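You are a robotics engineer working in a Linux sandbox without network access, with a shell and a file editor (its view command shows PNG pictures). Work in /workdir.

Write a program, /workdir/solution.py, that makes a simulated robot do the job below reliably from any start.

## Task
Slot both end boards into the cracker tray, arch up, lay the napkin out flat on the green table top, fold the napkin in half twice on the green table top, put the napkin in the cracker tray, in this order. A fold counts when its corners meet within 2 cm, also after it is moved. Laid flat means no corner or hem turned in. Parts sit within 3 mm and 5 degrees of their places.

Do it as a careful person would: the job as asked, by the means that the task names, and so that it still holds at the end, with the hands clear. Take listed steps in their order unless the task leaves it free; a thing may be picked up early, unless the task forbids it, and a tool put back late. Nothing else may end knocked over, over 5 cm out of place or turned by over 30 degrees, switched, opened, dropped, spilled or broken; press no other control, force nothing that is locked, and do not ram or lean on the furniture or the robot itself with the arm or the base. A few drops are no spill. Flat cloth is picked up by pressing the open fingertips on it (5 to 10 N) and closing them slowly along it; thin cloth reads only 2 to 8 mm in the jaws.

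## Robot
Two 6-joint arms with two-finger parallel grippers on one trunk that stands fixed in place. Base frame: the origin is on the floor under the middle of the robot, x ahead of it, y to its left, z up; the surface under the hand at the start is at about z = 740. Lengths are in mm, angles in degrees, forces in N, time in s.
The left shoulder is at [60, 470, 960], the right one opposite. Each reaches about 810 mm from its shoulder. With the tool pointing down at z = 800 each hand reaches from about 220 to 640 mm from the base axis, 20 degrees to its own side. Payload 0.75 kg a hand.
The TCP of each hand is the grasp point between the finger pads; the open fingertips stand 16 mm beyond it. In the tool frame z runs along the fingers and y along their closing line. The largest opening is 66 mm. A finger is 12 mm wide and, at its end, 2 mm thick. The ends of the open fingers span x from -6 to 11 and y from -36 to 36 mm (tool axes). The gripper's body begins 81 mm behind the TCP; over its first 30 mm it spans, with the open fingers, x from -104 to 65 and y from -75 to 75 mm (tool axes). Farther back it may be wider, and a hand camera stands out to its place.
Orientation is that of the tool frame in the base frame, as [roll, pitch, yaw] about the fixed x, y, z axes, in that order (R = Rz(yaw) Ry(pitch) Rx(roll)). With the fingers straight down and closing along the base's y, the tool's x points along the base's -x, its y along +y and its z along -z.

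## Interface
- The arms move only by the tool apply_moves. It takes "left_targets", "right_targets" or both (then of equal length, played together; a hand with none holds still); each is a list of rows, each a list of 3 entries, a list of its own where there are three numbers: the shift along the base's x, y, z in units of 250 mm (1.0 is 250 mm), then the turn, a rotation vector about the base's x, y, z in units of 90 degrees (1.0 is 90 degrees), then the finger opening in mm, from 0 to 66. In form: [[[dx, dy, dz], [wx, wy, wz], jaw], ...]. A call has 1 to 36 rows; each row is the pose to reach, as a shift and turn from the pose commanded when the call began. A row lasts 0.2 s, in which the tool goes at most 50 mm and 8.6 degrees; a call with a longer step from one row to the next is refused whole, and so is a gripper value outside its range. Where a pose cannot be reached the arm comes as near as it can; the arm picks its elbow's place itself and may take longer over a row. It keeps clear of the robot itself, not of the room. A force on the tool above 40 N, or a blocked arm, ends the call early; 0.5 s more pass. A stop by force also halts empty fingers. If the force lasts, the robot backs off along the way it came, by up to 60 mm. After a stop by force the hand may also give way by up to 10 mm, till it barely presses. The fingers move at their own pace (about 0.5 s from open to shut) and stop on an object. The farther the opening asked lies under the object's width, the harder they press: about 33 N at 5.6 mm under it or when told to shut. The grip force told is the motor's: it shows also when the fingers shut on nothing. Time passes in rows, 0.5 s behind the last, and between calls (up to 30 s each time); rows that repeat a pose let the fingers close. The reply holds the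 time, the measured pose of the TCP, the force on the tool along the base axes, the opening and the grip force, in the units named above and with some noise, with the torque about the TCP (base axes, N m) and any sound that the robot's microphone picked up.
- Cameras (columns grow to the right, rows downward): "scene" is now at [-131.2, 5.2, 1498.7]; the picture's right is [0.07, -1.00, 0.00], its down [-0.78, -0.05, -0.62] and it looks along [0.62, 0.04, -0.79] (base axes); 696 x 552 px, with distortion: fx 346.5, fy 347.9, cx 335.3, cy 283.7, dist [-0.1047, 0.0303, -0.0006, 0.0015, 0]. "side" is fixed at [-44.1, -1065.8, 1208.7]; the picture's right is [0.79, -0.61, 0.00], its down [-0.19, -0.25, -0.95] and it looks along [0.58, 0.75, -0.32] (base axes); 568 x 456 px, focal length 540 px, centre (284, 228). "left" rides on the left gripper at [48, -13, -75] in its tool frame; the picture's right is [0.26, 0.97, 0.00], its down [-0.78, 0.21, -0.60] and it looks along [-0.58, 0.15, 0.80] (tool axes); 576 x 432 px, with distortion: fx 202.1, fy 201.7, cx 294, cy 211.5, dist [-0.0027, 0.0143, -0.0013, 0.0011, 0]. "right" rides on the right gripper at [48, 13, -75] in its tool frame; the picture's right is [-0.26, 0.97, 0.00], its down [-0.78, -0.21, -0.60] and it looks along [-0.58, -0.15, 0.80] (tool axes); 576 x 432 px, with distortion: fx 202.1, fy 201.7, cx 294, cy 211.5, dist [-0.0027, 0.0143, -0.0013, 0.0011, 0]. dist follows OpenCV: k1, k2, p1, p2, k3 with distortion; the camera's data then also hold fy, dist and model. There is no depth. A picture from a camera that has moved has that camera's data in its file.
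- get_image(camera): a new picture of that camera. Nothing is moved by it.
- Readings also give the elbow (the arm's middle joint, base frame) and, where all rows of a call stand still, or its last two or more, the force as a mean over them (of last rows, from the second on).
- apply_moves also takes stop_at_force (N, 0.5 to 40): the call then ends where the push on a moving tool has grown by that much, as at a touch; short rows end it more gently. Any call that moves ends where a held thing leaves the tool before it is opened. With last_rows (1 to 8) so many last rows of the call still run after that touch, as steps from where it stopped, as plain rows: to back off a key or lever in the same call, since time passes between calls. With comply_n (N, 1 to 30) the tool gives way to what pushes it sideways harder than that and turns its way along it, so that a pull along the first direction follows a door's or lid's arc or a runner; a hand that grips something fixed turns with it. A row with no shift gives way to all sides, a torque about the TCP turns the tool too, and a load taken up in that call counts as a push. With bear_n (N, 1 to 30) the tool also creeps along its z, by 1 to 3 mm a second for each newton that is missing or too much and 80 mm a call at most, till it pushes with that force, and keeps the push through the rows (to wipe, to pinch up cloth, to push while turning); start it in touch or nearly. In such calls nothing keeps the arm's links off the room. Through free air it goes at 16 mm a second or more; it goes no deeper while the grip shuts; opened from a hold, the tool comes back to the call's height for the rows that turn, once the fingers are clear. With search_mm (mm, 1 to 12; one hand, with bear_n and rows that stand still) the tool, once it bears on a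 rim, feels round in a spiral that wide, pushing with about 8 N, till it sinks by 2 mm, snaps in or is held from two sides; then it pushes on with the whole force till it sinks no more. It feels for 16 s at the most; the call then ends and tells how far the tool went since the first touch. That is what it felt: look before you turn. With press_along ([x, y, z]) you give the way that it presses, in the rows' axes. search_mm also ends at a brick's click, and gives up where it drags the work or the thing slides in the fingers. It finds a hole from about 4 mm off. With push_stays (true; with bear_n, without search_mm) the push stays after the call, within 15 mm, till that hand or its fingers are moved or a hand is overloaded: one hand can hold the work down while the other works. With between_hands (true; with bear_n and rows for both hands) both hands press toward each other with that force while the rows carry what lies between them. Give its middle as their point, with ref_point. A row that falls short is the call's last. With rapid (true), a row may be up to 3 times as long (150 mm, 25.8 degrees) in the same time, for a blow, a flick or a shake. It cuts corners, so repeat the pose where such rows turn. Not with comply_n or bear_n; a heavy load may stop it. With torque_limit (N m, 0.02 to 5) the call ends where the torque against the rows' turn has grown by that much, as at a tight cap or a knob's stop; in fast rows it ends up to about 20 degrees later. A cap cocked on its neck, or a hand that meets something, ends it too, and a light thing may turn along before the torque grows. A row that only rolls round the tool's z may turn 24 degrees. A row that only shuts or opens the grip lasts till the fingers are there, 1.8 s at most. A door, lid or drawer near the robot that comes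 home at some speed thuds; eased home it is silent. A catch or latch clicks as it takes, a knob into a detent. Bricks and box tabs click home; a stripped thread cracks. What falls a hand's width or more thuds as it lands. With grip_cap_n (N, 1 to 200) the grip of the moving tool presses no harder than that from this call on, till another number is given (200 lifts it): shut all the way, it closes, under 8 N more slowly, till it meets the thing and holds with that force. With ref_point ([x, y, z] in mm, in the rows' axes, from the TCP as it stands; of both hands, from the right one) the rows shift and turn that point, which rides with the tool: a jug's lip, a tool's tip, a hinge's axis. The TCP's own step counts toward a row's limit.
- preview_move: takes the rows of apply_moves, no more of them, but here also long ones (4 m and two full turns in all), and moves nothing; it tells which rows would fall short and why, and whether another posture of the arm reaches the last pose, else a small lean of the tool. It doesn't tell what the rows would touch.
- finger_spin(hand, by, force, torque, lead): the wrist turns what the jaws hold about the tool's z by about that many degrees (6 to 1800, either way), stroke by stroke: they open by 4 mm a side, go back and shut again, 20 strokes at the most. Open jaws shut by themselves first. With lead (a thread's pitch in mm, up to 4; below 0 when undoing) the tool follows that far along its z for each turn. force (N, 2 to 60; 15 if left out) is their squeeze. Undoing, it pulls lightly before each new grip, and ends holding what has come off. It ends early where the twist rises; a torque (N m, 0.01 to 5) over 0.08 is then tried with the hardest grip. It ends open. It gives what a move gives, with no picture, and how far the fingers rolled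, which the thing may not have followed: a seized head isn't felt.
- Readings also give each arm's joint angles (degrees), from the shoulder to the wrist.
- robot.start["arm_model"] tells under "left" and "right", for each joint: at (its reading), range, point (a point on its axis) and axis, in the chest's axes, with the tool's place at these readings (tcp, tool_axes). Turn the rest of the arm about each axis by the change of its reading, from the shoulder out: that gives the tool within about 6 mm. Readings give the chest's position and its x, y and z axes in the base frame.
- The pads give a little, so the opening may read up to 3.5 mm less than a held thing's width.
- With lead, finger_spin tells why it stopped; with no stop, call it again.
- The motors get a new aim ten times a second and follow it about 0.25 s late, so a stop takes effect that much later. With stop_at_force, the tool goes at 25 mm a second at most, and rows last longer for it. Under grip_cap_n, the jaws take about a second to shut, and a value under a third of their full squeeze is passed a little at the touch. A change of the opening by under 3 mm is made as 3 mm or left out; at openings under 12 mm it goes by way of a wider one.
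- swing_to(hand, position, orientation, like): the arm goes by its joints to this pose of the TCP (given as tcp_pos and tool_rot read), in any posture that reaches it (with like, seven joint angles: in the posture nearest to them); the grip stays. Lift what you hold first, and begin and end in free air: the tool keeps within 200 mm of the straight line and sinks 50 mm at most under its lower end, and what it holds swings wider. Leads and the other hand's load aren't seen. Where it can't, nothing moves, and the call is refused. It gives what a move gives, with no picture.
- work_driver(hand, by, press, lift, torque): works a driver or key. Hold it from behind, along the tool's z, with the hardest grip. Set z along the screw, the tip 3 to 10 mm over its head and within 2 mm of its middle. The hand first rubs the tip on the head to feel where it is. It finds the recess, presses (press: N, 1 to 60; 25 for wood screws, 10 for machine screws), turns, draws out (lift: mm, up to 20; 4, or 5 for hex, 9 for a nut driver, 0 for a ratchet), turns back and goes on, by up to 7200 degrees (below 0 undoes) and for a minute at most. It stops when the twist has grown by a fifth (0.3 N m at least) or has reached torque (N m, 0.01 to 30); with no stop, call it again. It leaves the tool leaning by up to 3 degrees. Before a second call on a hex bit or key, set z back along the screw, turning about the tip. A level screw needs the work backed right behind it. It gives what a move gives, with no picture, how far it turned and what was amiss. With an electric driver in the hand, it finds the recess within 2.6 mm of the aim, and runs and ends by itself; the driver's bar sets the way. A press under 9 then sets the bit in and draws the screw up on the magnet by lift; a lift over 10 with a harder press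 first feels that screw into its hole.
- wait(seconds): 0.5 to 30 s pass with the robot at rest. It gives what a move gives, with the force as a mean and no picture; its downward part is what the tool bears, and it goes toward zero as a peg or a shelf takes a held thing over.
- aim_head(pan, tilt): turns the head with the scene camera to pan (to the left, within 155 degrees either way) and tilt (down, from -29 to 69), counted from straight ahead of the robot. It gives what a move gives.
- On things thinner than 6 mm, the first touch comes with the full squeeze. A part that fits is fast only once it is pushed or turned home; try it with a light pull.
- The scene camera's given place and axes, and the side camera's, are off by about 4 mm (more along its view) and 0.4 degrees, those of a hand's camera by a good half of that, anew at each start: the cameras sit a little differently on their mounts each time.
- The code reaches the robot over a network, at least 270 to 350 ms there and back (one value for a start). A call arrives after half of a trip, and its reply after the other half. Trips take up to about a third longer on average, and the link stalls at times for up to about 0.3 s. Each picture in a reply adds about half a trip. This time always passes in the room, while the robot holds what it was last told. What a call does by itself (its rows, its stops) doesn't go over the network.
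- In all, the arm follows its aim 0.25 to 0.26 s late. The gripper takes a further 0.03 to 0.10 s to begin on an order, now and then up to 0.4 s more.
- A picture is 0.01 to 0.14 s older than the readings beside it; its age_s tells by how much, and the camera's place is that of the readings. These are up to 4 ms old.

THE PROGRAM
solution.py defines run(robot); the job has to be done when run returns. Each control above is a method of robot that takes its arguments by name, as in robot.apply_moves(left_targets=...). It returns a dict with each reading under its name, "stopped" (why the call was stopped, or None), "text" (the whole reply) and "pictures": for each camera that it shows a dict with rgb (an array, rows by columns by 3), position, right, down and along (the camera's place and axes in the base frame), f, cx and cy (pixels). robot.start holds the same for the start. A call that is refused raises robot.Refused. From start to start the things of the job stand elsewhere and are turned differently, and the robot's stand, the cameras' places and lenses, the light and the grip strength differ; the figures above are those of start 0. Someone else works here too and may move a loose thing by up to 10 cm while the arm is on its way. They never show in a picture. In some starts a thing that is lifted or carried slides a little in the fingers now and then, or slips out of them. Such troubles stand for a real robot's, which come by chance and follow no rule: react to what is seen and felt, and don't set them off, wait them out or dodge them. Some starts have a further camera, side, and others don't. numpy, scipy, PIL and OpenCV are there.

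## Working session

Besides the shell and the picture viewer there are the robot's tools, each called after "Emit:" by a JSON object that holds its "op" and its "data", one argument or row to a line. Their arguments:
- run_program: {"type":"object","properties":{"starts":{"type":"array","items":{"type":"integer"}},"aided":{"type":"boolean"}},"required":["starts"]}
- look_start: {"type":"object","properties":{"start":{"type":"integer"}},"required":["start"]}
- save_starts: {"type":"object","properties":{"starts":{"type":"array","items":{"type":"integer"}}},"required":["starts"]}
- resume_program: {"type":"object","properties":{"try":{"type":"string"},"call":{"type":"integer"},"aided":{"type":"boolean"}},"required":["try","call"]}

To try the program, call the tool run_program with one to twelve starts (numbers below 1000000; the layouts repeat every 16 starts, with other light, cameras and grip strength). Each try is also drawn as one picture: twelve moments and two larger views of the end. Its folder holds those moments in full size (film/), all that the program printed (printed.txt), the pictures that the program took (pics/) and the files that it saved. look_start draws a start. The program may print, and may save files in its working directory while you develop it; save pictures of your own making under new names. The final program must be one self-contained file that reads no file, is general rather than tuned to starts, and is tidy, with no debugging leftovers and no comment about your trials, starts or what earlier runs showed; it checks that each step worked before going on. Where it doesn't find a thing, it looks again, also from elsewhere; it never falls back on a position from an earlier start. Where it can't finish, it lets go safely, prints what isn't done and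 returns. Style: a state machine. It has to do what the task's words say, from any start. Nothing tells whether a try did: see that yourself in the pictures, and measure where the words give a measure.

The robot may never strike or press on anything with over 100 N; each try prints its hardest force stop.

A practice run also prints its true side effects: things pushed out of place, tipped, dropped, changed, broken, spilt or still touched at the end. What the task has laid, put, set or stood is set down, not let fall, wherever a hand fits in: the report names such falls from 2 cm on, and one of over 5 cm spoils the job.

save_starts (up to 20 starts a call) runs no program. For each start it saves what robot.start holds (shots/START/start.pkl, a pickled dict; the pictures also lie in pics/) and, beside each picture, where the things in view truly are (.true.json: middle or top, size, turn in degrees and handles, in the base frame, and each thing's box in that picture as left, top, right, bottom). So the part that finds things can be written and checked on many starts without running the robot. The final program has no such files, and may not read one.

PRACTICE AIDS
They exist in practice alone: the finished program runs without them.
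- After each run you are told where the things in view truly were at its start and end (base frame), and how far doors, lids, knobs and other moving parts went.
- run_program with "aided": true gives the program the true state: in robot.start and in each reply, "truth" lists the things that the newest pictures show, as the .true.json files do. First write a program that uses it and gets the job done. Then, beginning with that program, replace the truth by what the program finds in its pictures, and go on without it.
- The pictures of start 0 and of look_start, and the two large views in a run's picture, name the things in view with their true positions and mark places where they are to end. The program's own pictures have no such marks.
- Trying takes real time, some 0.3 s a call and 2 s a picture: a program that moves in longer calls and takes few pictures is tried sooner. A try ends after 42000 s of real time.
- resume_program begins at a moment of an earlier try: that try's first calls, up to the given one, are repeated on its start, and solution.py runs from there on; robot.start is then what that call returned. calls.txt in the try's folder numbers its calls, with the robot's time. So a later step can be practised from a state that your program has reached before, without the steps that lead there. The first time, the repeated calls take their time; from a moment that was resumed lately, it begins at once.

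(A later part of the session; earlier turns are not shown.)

```bash
cd /workdir; wc -l src/*.py dev/*.py; cat build.sh
```

```text
   122 src/a_geom.py
   286 src/b_fit.py
   241 src/c_robot.py
   204 src/d_survey.py
   151 src/e_reach.py
   210 src/f_boards.py
    98 src/g_cloth.py
   164 src/h_plans.py
   102 src/i_hands.py
   195 src/j_job.py
    50 dev/base0.py
    74 dev/common.py
     9 dev/dry.py
    24 dev/dummy.py
    34 dev/e1.py
    26 dev/e10.py
    22 dev/e11.py
     2 dev/e12.py
     3 dev/e13.py
    16 dev/e14.py
    10 dev/e15.py
    61 dev/e2.py
    23 dev/e3.py
    12 dev/e4.py
    10 dev/e5.py
    10 dev/e6.py
    22 dev/e7.py
    13 dev/e8.py
    11 dev/e9.py
    49 dev/harness.py
     9 dev/m.py
     7 dev/m2.py
    18 dev/models0.py
    31 dev/mv.py
    29 dev/t1.py
     8 dev/t10.py
    15 dev/t11.py
    16 dev/t12.py
    13 dev/t13.py
     9 dev/t14.py
    15 dev/t15.py
    13 dev/t16.py
    14 dev/t17.py
     8 dev/t18.py
    15 dev/t19.py
    16 dev/t2.py
    12 dev/t20.py
     9 dev/t21.py
    11 dev/t22.py
    40 dev/t23.py
     7 dev/t24.py
    10 dev/t25.py
     9 dev/t26.py
     6 dev/t27.py
     4 dev/t28.py
     9 dev/t29.py
    14 dev/t3.py
    14 dev/t30.py
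     8 dev/t31.py
     8 dev/t32.py
    19 dev/t33.py
    16 dev/t34.py
    13 dev/t35.py
    21 dev/t4.py
    17 dev/t5.py
    41 dev/t6.py
    35 dev/t7.py
    44 dev/t8.py
    12 dev/t9.py
    69 dev/trace.py
     6 dev/tx.py
    20 dev/u.py
    54 dev/v.py
  3018 total
#!/bin/bash
# build.sh            -> final program;  build.sh dev/x.py ... -> with harness and experiment
cd /workdir
if [ $# -eq 0 ]; then cat src/[a-z]_*.py > solution.py; else cat src/[a-z]_*.py dev/harness.py "$@" > solution.py; fi
python3 -m py_compile solution.py && rm -rf __pycache__; wc -l solution.py
```

```bash
cd /workdir; cat src/a_geom.py src/c_robot.py
```

```text
"""Assembles the cracker tray, lays the napkin flat, folds it twice and puts it in the tray."""
import itertools
import math

import cv2
import numpy as np
from scipy import ndimage, optimize, spatial
from scipy.spatial.transform import Rotation

# ---------------------------------------------------------------- geometry (mm, degrees)

TABLE_Z = 740.0
UP = np.array([0.0, 0.0, 1.0])


def unit(v):
    v = np.asarray(v, float)
    return v / max(np.linalg.norm(v), 1e-9)


def heading(angle):
    """Level unit vector at this angle from the base's x."""
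    return np.array([math.cos(math.radians(angle)), math.sin(math.radians(angle)), 0.0])


def bearing(v):
    return math.degrees(math.atan2(v[1], v[0]))


def wrap(angle, period=360.0):
    return (angle + period / 2) % period - period / 2


def turn(vector):
    """Rotation matrix of a rotation vector."""
    return cv2.Rodrigues(np.radians(np.asarray(vector, float)))[0]


def turn_vector(matrix):
    return Rotation.from_matrix(matrix).as_rotvec(degrees=True)


def rot_x(angle):
    c, s = math.cos(math.radians(angle)), math.sin(math.radians(angle))
    return np.array([[1, 0, 0], [0, c, -s], [0, s, c]])


def rot_y(angle):
    c, s = math.cos(math.radians(angle)), math.sin(math.radians(angle))
    return np.array([[c, 0, s], [0, 1, 0], [-s, 0, c]])


def rot_z(angle):
    c, s = math.cos(math.radians(angle)), math.sin(math.radians(angle))
    return np.array([[c, -s, 0], [s, c, 0], [0, 0, 1]])


def pose(position=(0, 0, 0), rotation=None):
    out = np.eye(4)
    out[:3, 3] = position
    if rotation is not None:
        out[:3, :3] = rotation
    return out


def inverse(T):
    return pose(-T[:3, :3].T @ T[:3, 3], T[:3, :3].T)


def apply(T, points):
    return np.asarray(points, float) @ T[:3, :3].T + T[:3, 3]


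def shifted(T, shift):
    return pose(T[:3, 3] + shift, T[:3, :3])


def blend(A, B, part):
    """The pose this part of the way from A to B."""
    swing = turn_vector(B[:3, :3] @ A[:3, :3].T)
    return pose(A[:3, 3] + part * (B[:3, 3] - A[:3, 3]), turn(part * swing) @ A[:3, :3])


def apart(A, B):
    """Distance and angle between two poses."""
    return np.linalg.norm(A[:3, 3] - B[:3, 3]), np.linalg.norm(turn_vector(A[:3, :3] @ B[:3, :3].T))


def yaw_of(T):
    return bearing(T[:3, 0])


# ---------------------------------------------------------------- arm kinematics

SHOULDER = {"left": np.array([60.0, 470.0, 960.0]), "right": np.array([60.0, -470.0, 960.0])}
UPPER_ARM = np.array([60.0, 0.0, 300.0])
FOREARM, WRIST_TO_TCP, TIP = 300.0, 199.7, 16.0
JOINT_LOW = np.array([-175.0, -104.0, 14.0, -175.0, -105.0, -175.0])
JOINT_HIGH = np.array([175.0, 70.0, 178.0, 175.0, 126.0, 175.0])


def forward(hand, q):
    upper = rot_z(q[0]) @ rot_y(q[1])
    fore = upper @ rot_y(q[2])
    tool = fore @ rot_z(q[3]) @ rot_y(q[4]) @ rot_z(q[5])
    return pose(SHOULDER[hand] + upper @ UPPER_ARM + FOREARM * fore[:, 2] + WRIST_TO_TCP * tool[:, 2], tool)


def joints_for(hand, T):
    """Joint angles (elbow up, wrist unflipped) for a tool pose, or None beyond the arm's length."""
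    wrist = T[:3, 3] - WRIST_TO_TCP * T[:3, 2] - SHOULDER[hand]
    upper, crank = np.linalg.norm(UPPER_ARM), math.degrees(math.atan2(UPPER_ARM[0], UPPER_ARM[2]))
    cosine = (wrist @ wrist - upper ** 2 - FOREARM ** 2) / (2 * upper * FOREARM)
    if abs(cosine) > 1:
        return None
    bend = math.acos(cosine)
    rise = math.atan2(math.hypot(wrist[0], wrist[1]), wrist[2]) - math.atan2(
        FOREARM * math.sin(bend), upper + FOREARM * cosine)
    q = [bearing(wrist), math.degrees(rise) - crank, math.degrees(bend) + crank]
    M = (rot_z(q[0]) @ rot_y(q[1] + q[2])).T @ T[:3, :3]
    return np.array(q + [bearing(M[:, 2]), math.degrees(math.acos(np.clip(M[2, 2], -1, 1))),
                         bearing([-M[2, 0], M[2, 1]])])


# ---------------------------------------------------------------- the robot

class Setback(Exception):
    """A step did not work out; the state machine looks again and decides what to do."""


JOINT_AXES = (2, 1, 1, 2, 1, 2)
PAD_X = 4.2
CAMERA_AT = np.array([48.0, 0.0, -75.0])
BLADE = np.vstack([box([-1.0, 9.4], [0.0, 0.8], [TIP]),
                   [[-17.2, 4.4, -30], [22.5, 4.4, -30], [-13.0, 20.0, -30], [17.4, 23.5, -30]]])
FINGER_COVER = [np.vstack([box([-1, 10], [0, 2], [TIP]), box([-25], [6, 12], [-54]),
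                           box([22], [4, 24], [-32]), box([24], [4, 30], [-62])]),
                np.vstack([box([-25, 22], [6, 58], [-70, -40]), box([31], [8, 44], [-70, -46])])]
HAND_COVER = [box([-35, 65], [-78, 78], [-125, -68]), box([-110, 40], [-35, 35], [-215, -100])]


def command_for(q, side):
    """What the soft joints must be told so as to stand at q, on this side (-1 to 1) of their dead bands."""
    upper = rot_y(q[1])
    fore = upper @ rot_y(q[2])
    levers = np.array([upper[0] @ UPPER_ARM, FOREARM * fore[0, 2],
                       WRIST_TO_TCP * (fore @ rot_z(q[3]) @ rot_y(q[4]))[0, 2]]) / FOREARM
    shoulder, elbow = levers @ [1.0, 0.7, 0.3], levers @ [0.0, 1.0, 0.45]
    return q - [0, shoulder, 0.68 * elbow, 0, 0, 0] + side * [0.25, 0.18 + 0.43 * abs(shoulder), 0.5, 0.15, 0.22, 0.2]


def finger_parts(parts, gap):
    return [(part + [0, gap / 2, 0]) * [1, side, 1] for side in (1, -1) for part in parts]


def tool_pose(point, yaw, lean=0.0, toward=None):
    """The tool with its x toward the bearing yaw and its fingers leaning toward another (or the same) bearing."""
    toward = yaw if toward is None else toward
    return pose(point, turn(-heading(toward + 90) * lean) @ rot_z(yaw + 180) @ rot_y(180))


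def tool_yaw(T):
    """The yaw that tool_pose was given for this pose."""
    axis = np.cross(T[:3, 2], -UP)
    return yaw_of(turn(unit(axis) * math.degrees(math.acos(np.clip(-T[2, 2], -1, 1)))) @ T[:3, :3])


def viewing_pose(target, eye, yaw, slant=0.0):
    """The tool with its camera at eye and the target this many degrees off the fingers' line, toward the tool's -x."""
    start = tool_pose((0, 0, 0), yaw, -slant, yaw + 180)[:3, :3]
    have, want = start @ rot_y(-slant)[:, 2], unit(np.asarray(target) - eye)
    rotation = turn(unit(np.cross(have, want)) * math.degrees(math.acos(np.clip(have @ want, -1, 1)))) @ start
    return pose(eye - rotation @ CAMERA_AT, rotation)


def camera_pose(picture):
    u, _, v = np.linalg.svd(np.column_stack([picture["right"], picture["down"], picture["along"]]))
    return pose(picture["position"], u @ v)


class Arm:
    """One arm: its readings, and what is known about the errors in them."""

    def __init__(self, name, reply):
        self.name, self.jaw = name, 66.0
        self.offsets, self.mount = np.zeros(6), np.eye(4)
        self.side, self.floor = np.zeros(6), 0.0
        self.read(reply)

    def read(self, reply):
        rotation = Rotation.from_euler("xyz", reply[self.name + "_tool_rot"], degrees=True).as_matrix()
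        self.reading = pose(reply[self.name + "_tcp_pos"], rotation)
        self.gap, self.force = reply[self.name + "_finger_gap"], np.array(reply[self.name + "_force"], float)
        told = np.delete(reply[self.name + "_joint angles"], 2) * ([-1, 1, 1, -1, 1, -1] if self.name == "left" else 1)
        exact = joints_for(self.name, self.reading)
        self.q = exact if exact is not None and np.abs(exact - told).max() < 1.5 else told

    @property
    def pose(self):
        return forward(self.name, self.q + self.offsets)

    @property
    def tip(self):
        return apply(self.pose, [PAD_X, 0, TIP])

    def joints(self, T):
        q = joints_for(self.name, T)
        if q is None:
            raise Setback(f"a pose is out of the {self.name} arm's reach")
        return q - self.offsets

    def slack(self, T):
        """Degrees left to the nearest joint's end or the wrist's straight posture; below 0 out of reach."""
        q = joints_for(self.name, T)
        if q is None:
            return -90.0
        q = q - self.offsets
        return min(np.min(q - JOINT_LOW), np.min(JOINT_HIGH - q), q[4] - 8.0)

    def nearest(self, T):
        """This pose, leaning outward as much as it takes to bring it within reach."""
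        axis = -heading(bearing(T[:3, 3] - SHOULDER[self.name]) + 90)
        leaning = (pose(T[:3, 3], turn(axis * lean) @ T[:3, :3]) for lean in (0, 4, 8, -8, 14, -14, 22, 32))
        return next((P for P in leaning if self.slack(P) > 1), T)

    def route(self, A, B):
        """Poses from A to B that turn about the vertical, the way that the wrist allows."""
        a, b = self.joints(A), self.joints(B)
        likely = (b - a) @ [1, 0, 0, -0.5, 0, -1]
        swing, poses = likely + wrap(tool_yaw(B) - tool_yaw(A) - likely), [A]
        for part in (0.2, 0.4, 0.6, 0.8):
            T = blend(A @ pose(rotation=A[:3, :3].T @ rot_z(part * swing) @ A[:3, :3]),
                      B @ pose(rotation=B[:3, :3].T @ rot_z((part - 1) * swing) @ B[:3, :3]), part)
            inward, plain = heading(bearing(SHOULDER[self.name] - T[:3, 3])), a + part * (b - a)
            nearer = (shifted(T, inward * step) for step in (0, 15, 30, 60, 90))
            poses.append(next((P for P in nearer if self.slack(P) > 1 and np.abs(self.joints(P) - plain).max() < 60),
                              forward(self.name, plain + self.offsets)))
        return poses + [B]

    def covers(self):
        """Convex hulls round the arm's links, in the base frame."""
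        q = self.q + self.offsets
        upper = pose(SHOULDER[self.name], rot_z(q[0]) @ rot_y(q[1]))
        fore = upper @ pose(UPPER_ARM, rot_y(q[2]))
        return ([apply(upper, box([-35, 35], [-55, 55], [-60, 330])),
                 apply(fore, box([-35, 35], [-50, 50], [-90, 130])), apply(fore, box([-38, 38], [-35, 35], [130, 330]))]
                + [apply(self.pose, part) for part in HAND_COVER + finger_parts(FINGER_COVER, self.gap)])


class Rig:
    """Moves the arms to true poses and takes pictures with calibrated cameras."""

    def __init__(self, robot):
        self.robot = robot
        self.left, self.right = Arm("left", robot.start), Arm("right", robot.start)
        self.head_error, self.head_doubt = np.eye(4), (5.0, 0.4)

    def call(self, control, **arguments):
        try:
            reply = getattr(self.robot, control)(**arguments)
        except self.robot.Refused as refusal:
            raise Setback(f"{control} was refused: {refusal}") from None
        if "left_tcp_pos" in reply:
            self.left.read(reply)
            self.right.read(reply)
        return reply

    def look(self, arm=None, shift=1.0, twist=0.4):
        """A picture from an arm's camera, or from the scene camera."""
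        name = "scene" if arm is None else arm.name
        picture = self.call("get_image", camera=name)["pictures"][name]
        if arm is None:
            shot = Shot(picture, Frame(camera_pose(picture) @ self.head_error, Play(*self.head_doubt)))
        else:
            hand = Frame(arm.pose, Play(shift, twist))
            shot = Shot(picture, Frame(inverse(arm.reading) @ camera_pose(picture) @ arm.mount, parent=hand))
            shot.hand = hand
            for part in finger_parts(FINGER_COVER, arm.gap):
                shot.hide(apply(arm.pose, part), 3)
        for other in (self.left, self.right):
            for part in other.covers() if other is not arm else ():
                shot.hide(part, 2)
        shot.trim_hidden()
        return shot

    def play(self, tracks, **options):
        """Runs one call of rows (joint angles, opening) per arm, each joint led through its dead band."""
        arguments, sides = {}, {}
        for arm, rows in tracks.items():
            start, side, last, targets = forward(arm.name, command_for(arm.q, arm.side)), arm.side, arm.q, []
            for q, jaw in rows:
                push = np.clip(np.abs(q - last) / 0.08 - 0.5, 0, 1)
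                side, last = side + push * (np.sign(q - last) - side), np.where(push > 0, q, last)
                T = forward(arm.name, command_for(q, side))
                targets.append([((T[:3, 3] - start[:3, 3]) / 250).tolist(),
                                (turn_vector(T[:3, :3] @ start[:3, :3].T) / 90).tolist(), float(jaw)])
            arguments[arm.name + "_targets"], sides[arm], arm.jaw = targets, side, rows[-1][1]
        reply = self.call("apply_moves", **arguments, **options)
        for arm, side in sides.items():
            arm.side = side
        return reply

    def run_joints(self, tracks, **options):
        count = len(next(iter(tracks.values())))
        for first in range(0, count, 36):
            reply = self.play({arm: rows[first:first + 36] for arm, rows in tracks.items()}, **options)
            if reply["stopped"]:
                break
        return reply

    def move(self, paths, jaw=None, speed=170.0, hold=0, by_joints=False, **options):
        """Moves arms together along paths of true poses, at this many mm a second at most."""
        paths = {arm: [arm.pose] + (path if isinstance(path, list) else [path]) for arm, path in paths.items()}
        tracks = {arm: [] for arm in paths}
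        for leg in range(1, len(next(iter(paths.values())))):
            curves = {arm: self.curve(arm, *path[leg - 1:leg + 1], by_joints) for arm, path in paths.items()}
            count = max(self.row_count(arm, curve, speed) for arm, curve in curves.items())
            for arm, curve in curves.items():
                opening = arm.jaw if jaw is None else jaw.get(arm, arm.jaw) if isinstance(jaw, dict) else jaw
                tracks[arm] += [(curve((k + 1) / count), opening) for k in range(count)]
        return self.run_joints({arm: rows + rows[-1:] * hold for arm, rows in tracks.items()}, **options)

    @staticmethod
    def curve(arm, A, B, by_joints):
        if by_joints:
            a, b = arm.joints(A), arm.joints(B)
            return lambda part: a + part * (b - a)
        return lambda part: arm.joints(blend(A, B, part))

    @staticmethod
    def row_count(arm, curve, speed):
        poses = [forward(arm.name, curve(part)) for part in np.linspace(0, 1, 7)]
        length, angle = 6 * np.max([apart(a, b) for a, b in zip(poses, poses[1:])], axis=0)
        return max(math.ceil(length / min(speed * 0.2, 36.0)), math.ceil(angle / 6.2), 1)

    def settle(self, goals, within=1.5, tries=2):
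        """Corrects the arms until they stand this close to their goals."""
        for _ in range(tries):
            off = {arm: T for arm, T in goals.items() if np.dot(apart(arm.pose, T), [1.0, 1.5]) > within}
            if off:
                self.move(off, speed=80)

    def travel(self, goals, jaw=None, height=900.0):
        """Takes arms to poses by way of a safe height."""
        paths = {}
        for arm, goal in goals.items():
            paths[arm] = arm.route(*(self.raised(arm, T, height) for T in (arm.pose, goal))) + [goal]
        reply = self.move(paths, jaw, by_joints=True)
        for arm, goal in goals.items():
            if reply["stopped"] or apart(arm.pose, goal)[0] > 30:
                raise Setback(f"the {arm.name} arm did not arrive")

    @staticmethod
    def raised(arm, T, height):
        for part in (1.0, 0.75, 0.5, 0.25):
            higher = shifted(T, UP * part * max(height - T[2, 3], 0))
            if arm.slack(higher) > 0:
                return higher
        return T

    def grip(self, arms, jaw, **options):
        """Opens or shuts the fingers where the hands stand."""
        return self.play({arm: [(arm.q, jaw)] * 2 for arm in arms}, **options)
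```

```bash
cd /workdir; cat src/e_reach.py src/g_cloth.py
```

```text
# ---------------------------------------------------------------- the table at one look, and where the hands can go

PLATFORM_X, PLATFORM_TOP, LOW_THINGS = 176.0, 828.0, 68.0
DOWN = [0.0, 0.0, -1.0]
PAD_HALF, PINCH_GAP, STROKE_GAP = 5.2, 46.0, 20.0


def tip_pose(point, yaw, lean=0.0, toward=None):
    """Like tool_pose, for the point between the fingertips."""
    return tool_pose(point, yaw, lean, toward) @ pose([-PAD_X, 0, -TIP])


def tip_of(T):
    return apply(T, [PAD_X, 0, TIP])


def hand_points(gap):
    """Points on the outside of the hand behind the fingertips, in the tool's axes."""
    half, carriers = gap / 2, min(gap / 2 + 56, 75)
    return np.vstack([box([-8, 16], [-half - 11, half + 11], [-5]), box([-17, 23], [-half - 24, half + 24], [-30]),
                      box([-25, 31], [-carriers, 0, carriers], [-48]), box([70], [-25, 0, 25], [-72, -110]),
                      box([-35, 15, 62], [-76, -38, 0, 38, 76], [-78, -110]),
                      box([-106, -70], [-35, 0, 35], [-92, -130, -170, -215])])


def depth_in(mask):
    """For each cell, how many cells it lies inside the mask; below 0 outside."""
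    return ndimage.distance_transform_edt(mask) - ndimage.distance_transform_edt(~mask)


def cloth_mask(shot, chart, z, allowed):
    """The chart's cells that the gingham covers: its yellow checks and what is not green round them."""
    pixels = chart.pixels(shot, z)
    red, yellow, light = (shot.sample(image, pixels) for image in (shot.red, shot.yellow, shot.light))
    other = (red > 0.095) & shot.clear(pixels) & allowed
    checks = other & (yellow > 0.3) & (red < 0.42) & (light > 0.4)
    pale = other & (red < 0.24) & (light > 0.7)
    near = 18 / chart.cell
    parts = patches(grown(checks & grown(pale, near), 1.9 * near) & grown(other, -1))
    if not parts:
        return None
    core = max(parts, key=lambda part: np.sum(part & checks))
    if np.sum(core & checks) * chart.cell ** 2 < 250:
        return None
    return ndimage.binary_fill_holes(grown(core, 1) & other)


class Table:
    """The table top in a picture of the scene camera: the napkin, the free space and the height of all else."""

    def __init__(self, shot, tray):
        self.chart = chart = Chart((60, 960), (-760, 760), 2.0)
        green, top = table_region(shot, chart)
        pixels = chart.pixels(shot, TABLE_Z)
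        light, self.yellow = shot.sample(shot.light, pixels), shot.sample(shot.yellow, pixels)
        lit = (green & (light > 0.8)).sum(axis=1)
        self.near = chart.x[np.argmax(lit > 0.45 * np.maximum(green.sum(axis=1), 200)), 0]
        top &= chart.x >= self.near
        rim = apply(tray, box([-127, 127], [-130, 130], [0, 45]))
        beside = ~chart.polygon(np.vstack([rim, shot.on_level(shot.pixels(rim))]))
        self.cloth = cloth_mask(shot, chart, TABLE_Z + 1, grown(top, 12) & beside)
        free = green | ~shot.clear(pixels) | (False if self.cloth is None else grown(self.cloth, 4))
        free = grown(grown(free, 4), -4) & beside & top
        front = (chart.x < self.near + 8) & (chart.y < chart.y[top].max() - 10)
        self.berth = chart.cell * depth_in(free | front & beside)
        depth = chart.cell * ndimage.distance_transform_edt(~(free | front))
        paper = grown(grown(~free & (self.yellow < -0.09) & (light > 0.85), -3), 24)
        height = np.where(paper | ~top, np.minimum(3.3 * depth, 280), np.minimum(8 * depth, LOW_THINGS))
        height[~beside] = LOW_THINGS
        height[chart.x < PLATFORM_X] = PLATFORM_TOP - TABLE_Z
        self.height = TABLE_Z + ndimage.maximum_filter(height, 7)

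    def at(self, image, points):
        cells = np.clip(self.chart.cells(points).round().astype(int), 0, np.array(image.shape) - 1)
        return image[cells[..., 0], cells[..., 1]]

    def admits(self, T, gap):
        """Whether a hand at this pose keeps clear of the table and of what stands on it."""
        points = apply(T, hand_points(gap))
        return np.all(points[:, 2] > self.at(self.height, points) + 4)

    def crowding(self, points, margin, front):
        """By how many mm each set of points comes too near to other things, and reaches over this front line."""
        return (np.maximum(margin - self.at(self.berth, points).min(axis=-1), 0),
                np.maximum(front - points[..., 0].min(axis=-1), 0))

    def stances(self, arm, point, along, gap):
        """(cost, pose) for both fingertips touching the table about a point, closing along a bearing."""
        found = []
        for yaw, lean in itertools.product((along + 90, along - 90), range(-35, 36, 5)):
            T = tip_pose([point[0], point[1], TABLE_Z], yaw, lean) @ pose([np.sign(lean) * PAD_HALF, 0, 0])
            slack = min(arm.slack(T), arm.slack(shifted(T, UP * 45)))
            if slack > 3 and self.admits(T, gap):
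                roll = max(abs(arm.joints(T)[5]) - 100, 0) / 50
                found.append(((lean / 25) ** 2 + max(14 - slack, 0) / 6 + roll ** 2, T))
        return found

    def holds(self, arm, point, yaw, last):
        """(cost, pose) for the shut fingertips at a point in the air, coming from the last pose."""
        found, outward = [], bearing(np.asarray(point) - SHOULDER[arm.name])
        roll, low = arm.joints(last)[5], point[2] < TABLE_Z + 25
        leans = [(0, 0)] + [(lean, outward + side) for lean in range(8, 81, 8) for side in (0, -35, 35, -70, 70, -120, 120, 180)
                            if abs(side) < 60 or lean < 40]
        for lean, toward in leans + [(lean, yaw + side) for lean in range(6, 43, 6) for side in (0, 180)]:
            T = tip_pose(point, yaw, lean, toward)
            slack = arm.slack(T)
            if slack > 4 and abs(arm.joints(T)[5] - roll) < 120 and self.admits(T, PINCH_GAP if low else 12):
                askew = low * (abs(T[2, 1]) > 0.01)
                found.append((lean / 30 + apart(T, last)[1] / 60 + max(14 - slack, 0) / 4 + 2 * askew, T))
        return found

    def carry(self, start, stations):
        """Paths of poses from the start poses through stations (per arm: fingertip point and yaw), or None."""
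        paths, last = {arm: [] for arm in start}, start
        for station in stations:
            found = best_together({arm: self.holds(arm, *station[arm], last[arm]) for arm in start}, 12)
            if found is None or any(arm.slack(blend(last[arm], T, part)) < 1
                                    for arm, T in found[1].items() for part in (0.25, 0.5, 0.75)):
                return None
            last = found[1]
            for arm, T in last.items():
                paths[arm].append(T)
        return paths

    def strokes(self, arm, start, end):
        """(cost, first pose, last pose) for fingertips that slide over the table from one point to another."""
        found = []
        outward = bearing(max(start - SHOULDER[arm.name], end - SHOULDER[arm.name], key=np.linalg.norm))
        for off, lean, side in itertools.product((0, -40, 40, -80, 80), range(0, 46, 9), (0, -45, 45, 180)):
            path = [tip_pose(start + part * (end - start), outward + 180 + off, lean, outward + side) for part in (0, 0.5, 1)]
            slack = min(arm.slack(shifted(T, UP * height)) for T in path for height in (0, 45))
            if slack > 3 and all(self.admits(T, STROKE_GAP) for T in path):
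                found.append(((lean / 25) ** 2 + (off / 90) ** 2 + max(14 - slack, 0) / 6, path[0], path[2]))
        return found


def hands_apart(poses, gap):
    if len(poses) < 2:
        return True
    return spatial.distance.cdist(*(apply(T, hand_points(gap)) for T in poses)).min() > 36


def best_together(options, gap):
    """The cheapest (cost, pose per arm) of each arm's options with which the hands keep apart, or None."""
    lists = [sorted(found, key=lambda option: option[0])[:24] for found in options.values()]
    for choice in sorted(itertools.product(*lists), key=lambda choice: sum(option[0] for option in choice)):
        if hands_apart([option[1] for option in choice], gap):
            return sum(option[0] for option in choice), {arm: option[1] for arm, option in zip(options, choice)}
    return None


# ---------------------------------------------------------------- the napkin as the scene camera shows it

SIDE, CHECK_PERIOD = 330.0, 29.3


class Cloth:
    """The napkin's outline on the table, the four straight sides that fit it best, and the run of its checks."""

    def __init__(self, table):
        self.chart, mask = table.chart, table.cloth
        self.points = self.chart.place(np.argwhere(mask))
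        self.share, self.middle = len(self.points) * (self.chart.cell / SIDE) ** 2, self.points.mean(axis=0)
        self.depth = self.chart.cell * depth_in(mask) - self.chart.cell / 2 * np.where(mask, 1, -1) - 2.0
        contour = max(cv2.findContours(mask.astype(np.uint8), cv2.RETR_LIST, cv2.CHAIN_APPROX_NONE)[0], key=len)[:, 0, ::-1]
        contour = contour if cv2.contourArea(contour.copy(), oriented=True) > 0 else contour[::-1]
        self.outline = ndimage.gaussian_filter1d(self.chart.place(contour), 1.0, axis=0, mode="wrap")
        self.hull = np.sort(spatial.ConvexHull(self.outline[:, :2]).vertices)
        self.grain = self.find_grain(table.yellow, mask)
        self.corners, self.ragged = self.fit_sides()
        self.lengths = np.linalg.norm(np.roll(self.corners, -1, axis=0) - self.corners, axis=1)
        self.blunt = spatial.distance.cdist(self.corners, self.outline).min(axis=1)

    def find_grain(self, yellow, mask):
        """Per cell a complex number: its angle is four times the checks' bearing, its size (to 1) how plain they are."""
        window = ndimage.find_objects(mask.astype(np.uint8))[0]
        inside, x, y = grown(mask, -1)[window], self.chart.x[window], self.chart.y[window]

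        def mean(image):
            return cv2.GaussianBlur((image * inside).astype(np.float32), (0, 0), 17 / self.chart.cell)

        weight = mean(1.0) + 1e-3
        signal, grain = yellow[window] - mean(yellow[window]) / weight, np.zeros(mask.shape, complex)
        for angle in range(0, 180, 10):
            phase = 2 * math.pi / CHECK_PERIOD * (x * heading(angle)[0] + y * heading(angle)[1])
            power = mean(signal * np.cos(phase)) ** 2 + mean(signal * np.sin(phase)) ** 2
            grain[window] += power * np.exp(4j * math.radians(angle))
        grain[window] /= weight * mean(signal ** 2) + 1e-6
        return grain

    def fit_sides(self):
        """Corners (counter-clockwise from near right), and how far the outline strays from the side after each."""
        yaw = wrap(cv2.minAreaRect(self.outline[self.hull, :2].astype(np.float32))[2], 90)
        normals = np.array([heading(yaw - 90 + 90 * k) for k in range(4)])
        behind = (self.outline @ normals.T).max(axis=0) - self.outline @ normals.T
        lines, ragged = [], []
        for k, normal in enumerate(normals):
            along = np.cross(UP, normal)
            points = self.outline[behind.argmin(axis=1) == k]
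            if len(points) < 8:
                points = self.outline[np.argsort(behind[:, k])[:8]]
            u, v = points @ along, points @ normal
            slope, level = 0.0, np.percentile(v, 70)
            for scale in (12, 6, 3, 2):
                slope, level = np.polyfit(u, v, 1, w=1 / (1 + ((v - slope * u - level) / scale) ** 2))
            slope = np.clip(slope, -0.6, 0.6)
            lines.append(np.r_[(normal - slope * along)[:2], level])
            ragged.append(np.percentile(np.abs(v - slope * u - level), 97))
        lines = np.array(lines)
        corners = [np.linalg.solve(lines[[k - 1, k], :2], lines[[k - 1, k], 2]) for k in range(4)]
        return np.c_[corners, np.full(4, TABLE_Z)], np.array(ragged)

    def tips(self):
        """Indices of the outline's points at which its convex hull turns."""
        kept = self.hull
        while len(kept) > 3:
            before, here, after = (self.outline[np.roll(kept, step)] for step in (1, 0, -1))
            areas = np.cross(here - before, after - here)[:, 2]
            if np.min(areas / np.linalg.norm(after - before, axis=1)) > 6:
                break
            kept = np.delete(kept, np.argmin(areas / np.linalg.norm(after - before, axis=1)))
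        return kept

    def edges(self, leading):
        """(cost, start, end) of stretches of the outline, counter-clockwise; the more like a whole hem, the cheaper."""
        found = []
        for i, j in itertools.permutations(self.tips(), 2):
            a, b = self.outline[i], self.outline[j]
            length, along = np.linalg.norm(b - a), unit(b - a)
            outward = np.cross(along, UP)
            off = (np.roll(self.outline, -i, axis=0)[:(j - i) % len(self.outline) + 1] - a) @ outward
            if not 140 < length < 420 or off.max() > 50:
                continue
            strip = a + np.linspace(0.1, 0.9, 12)[:, None] * (b - a) - 16 * outward
            turned = (self.grain * np.exp(-4j * math.radians(bearing(along)))).real
            beyond = np.mean(np.abs((self.points[::7] - (a + b) / 2) @ along) > length / 2 + 10)
            found.append((abs(length - SIDE) / 45 + np.mean(np.maximum(off, -0.6 * off)) / 5 + 6 * beyond
                          + 2.5 * (1 - min(self.chart.value(turned, strip).mean(), 1)) + 2 * max(outward @ leading, 0), a, b))
        return sorted(found, key=lambda edge: edge[0])

    def spot(self, target, along, gap, margin):
        """The point nearest the target at which both open fingertips stand this far inside the outline."""
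        steps = np.arange(-90, 91, 2.0)
        points = (target + np.stack(np.meshgrid(steps, steps, [0.0]), axis=-1)).reshape(-1, 3)
        depth = [self.chart.value(self.depth, points + part * gap / 2 * heading(along)) for part in (-1, 0, 1)]
        points = points[np.min(depth, axis=0) >= margin]
        return points[np.linalg.norm(points - target, axis=1).argmin()] if len(points) else None
```

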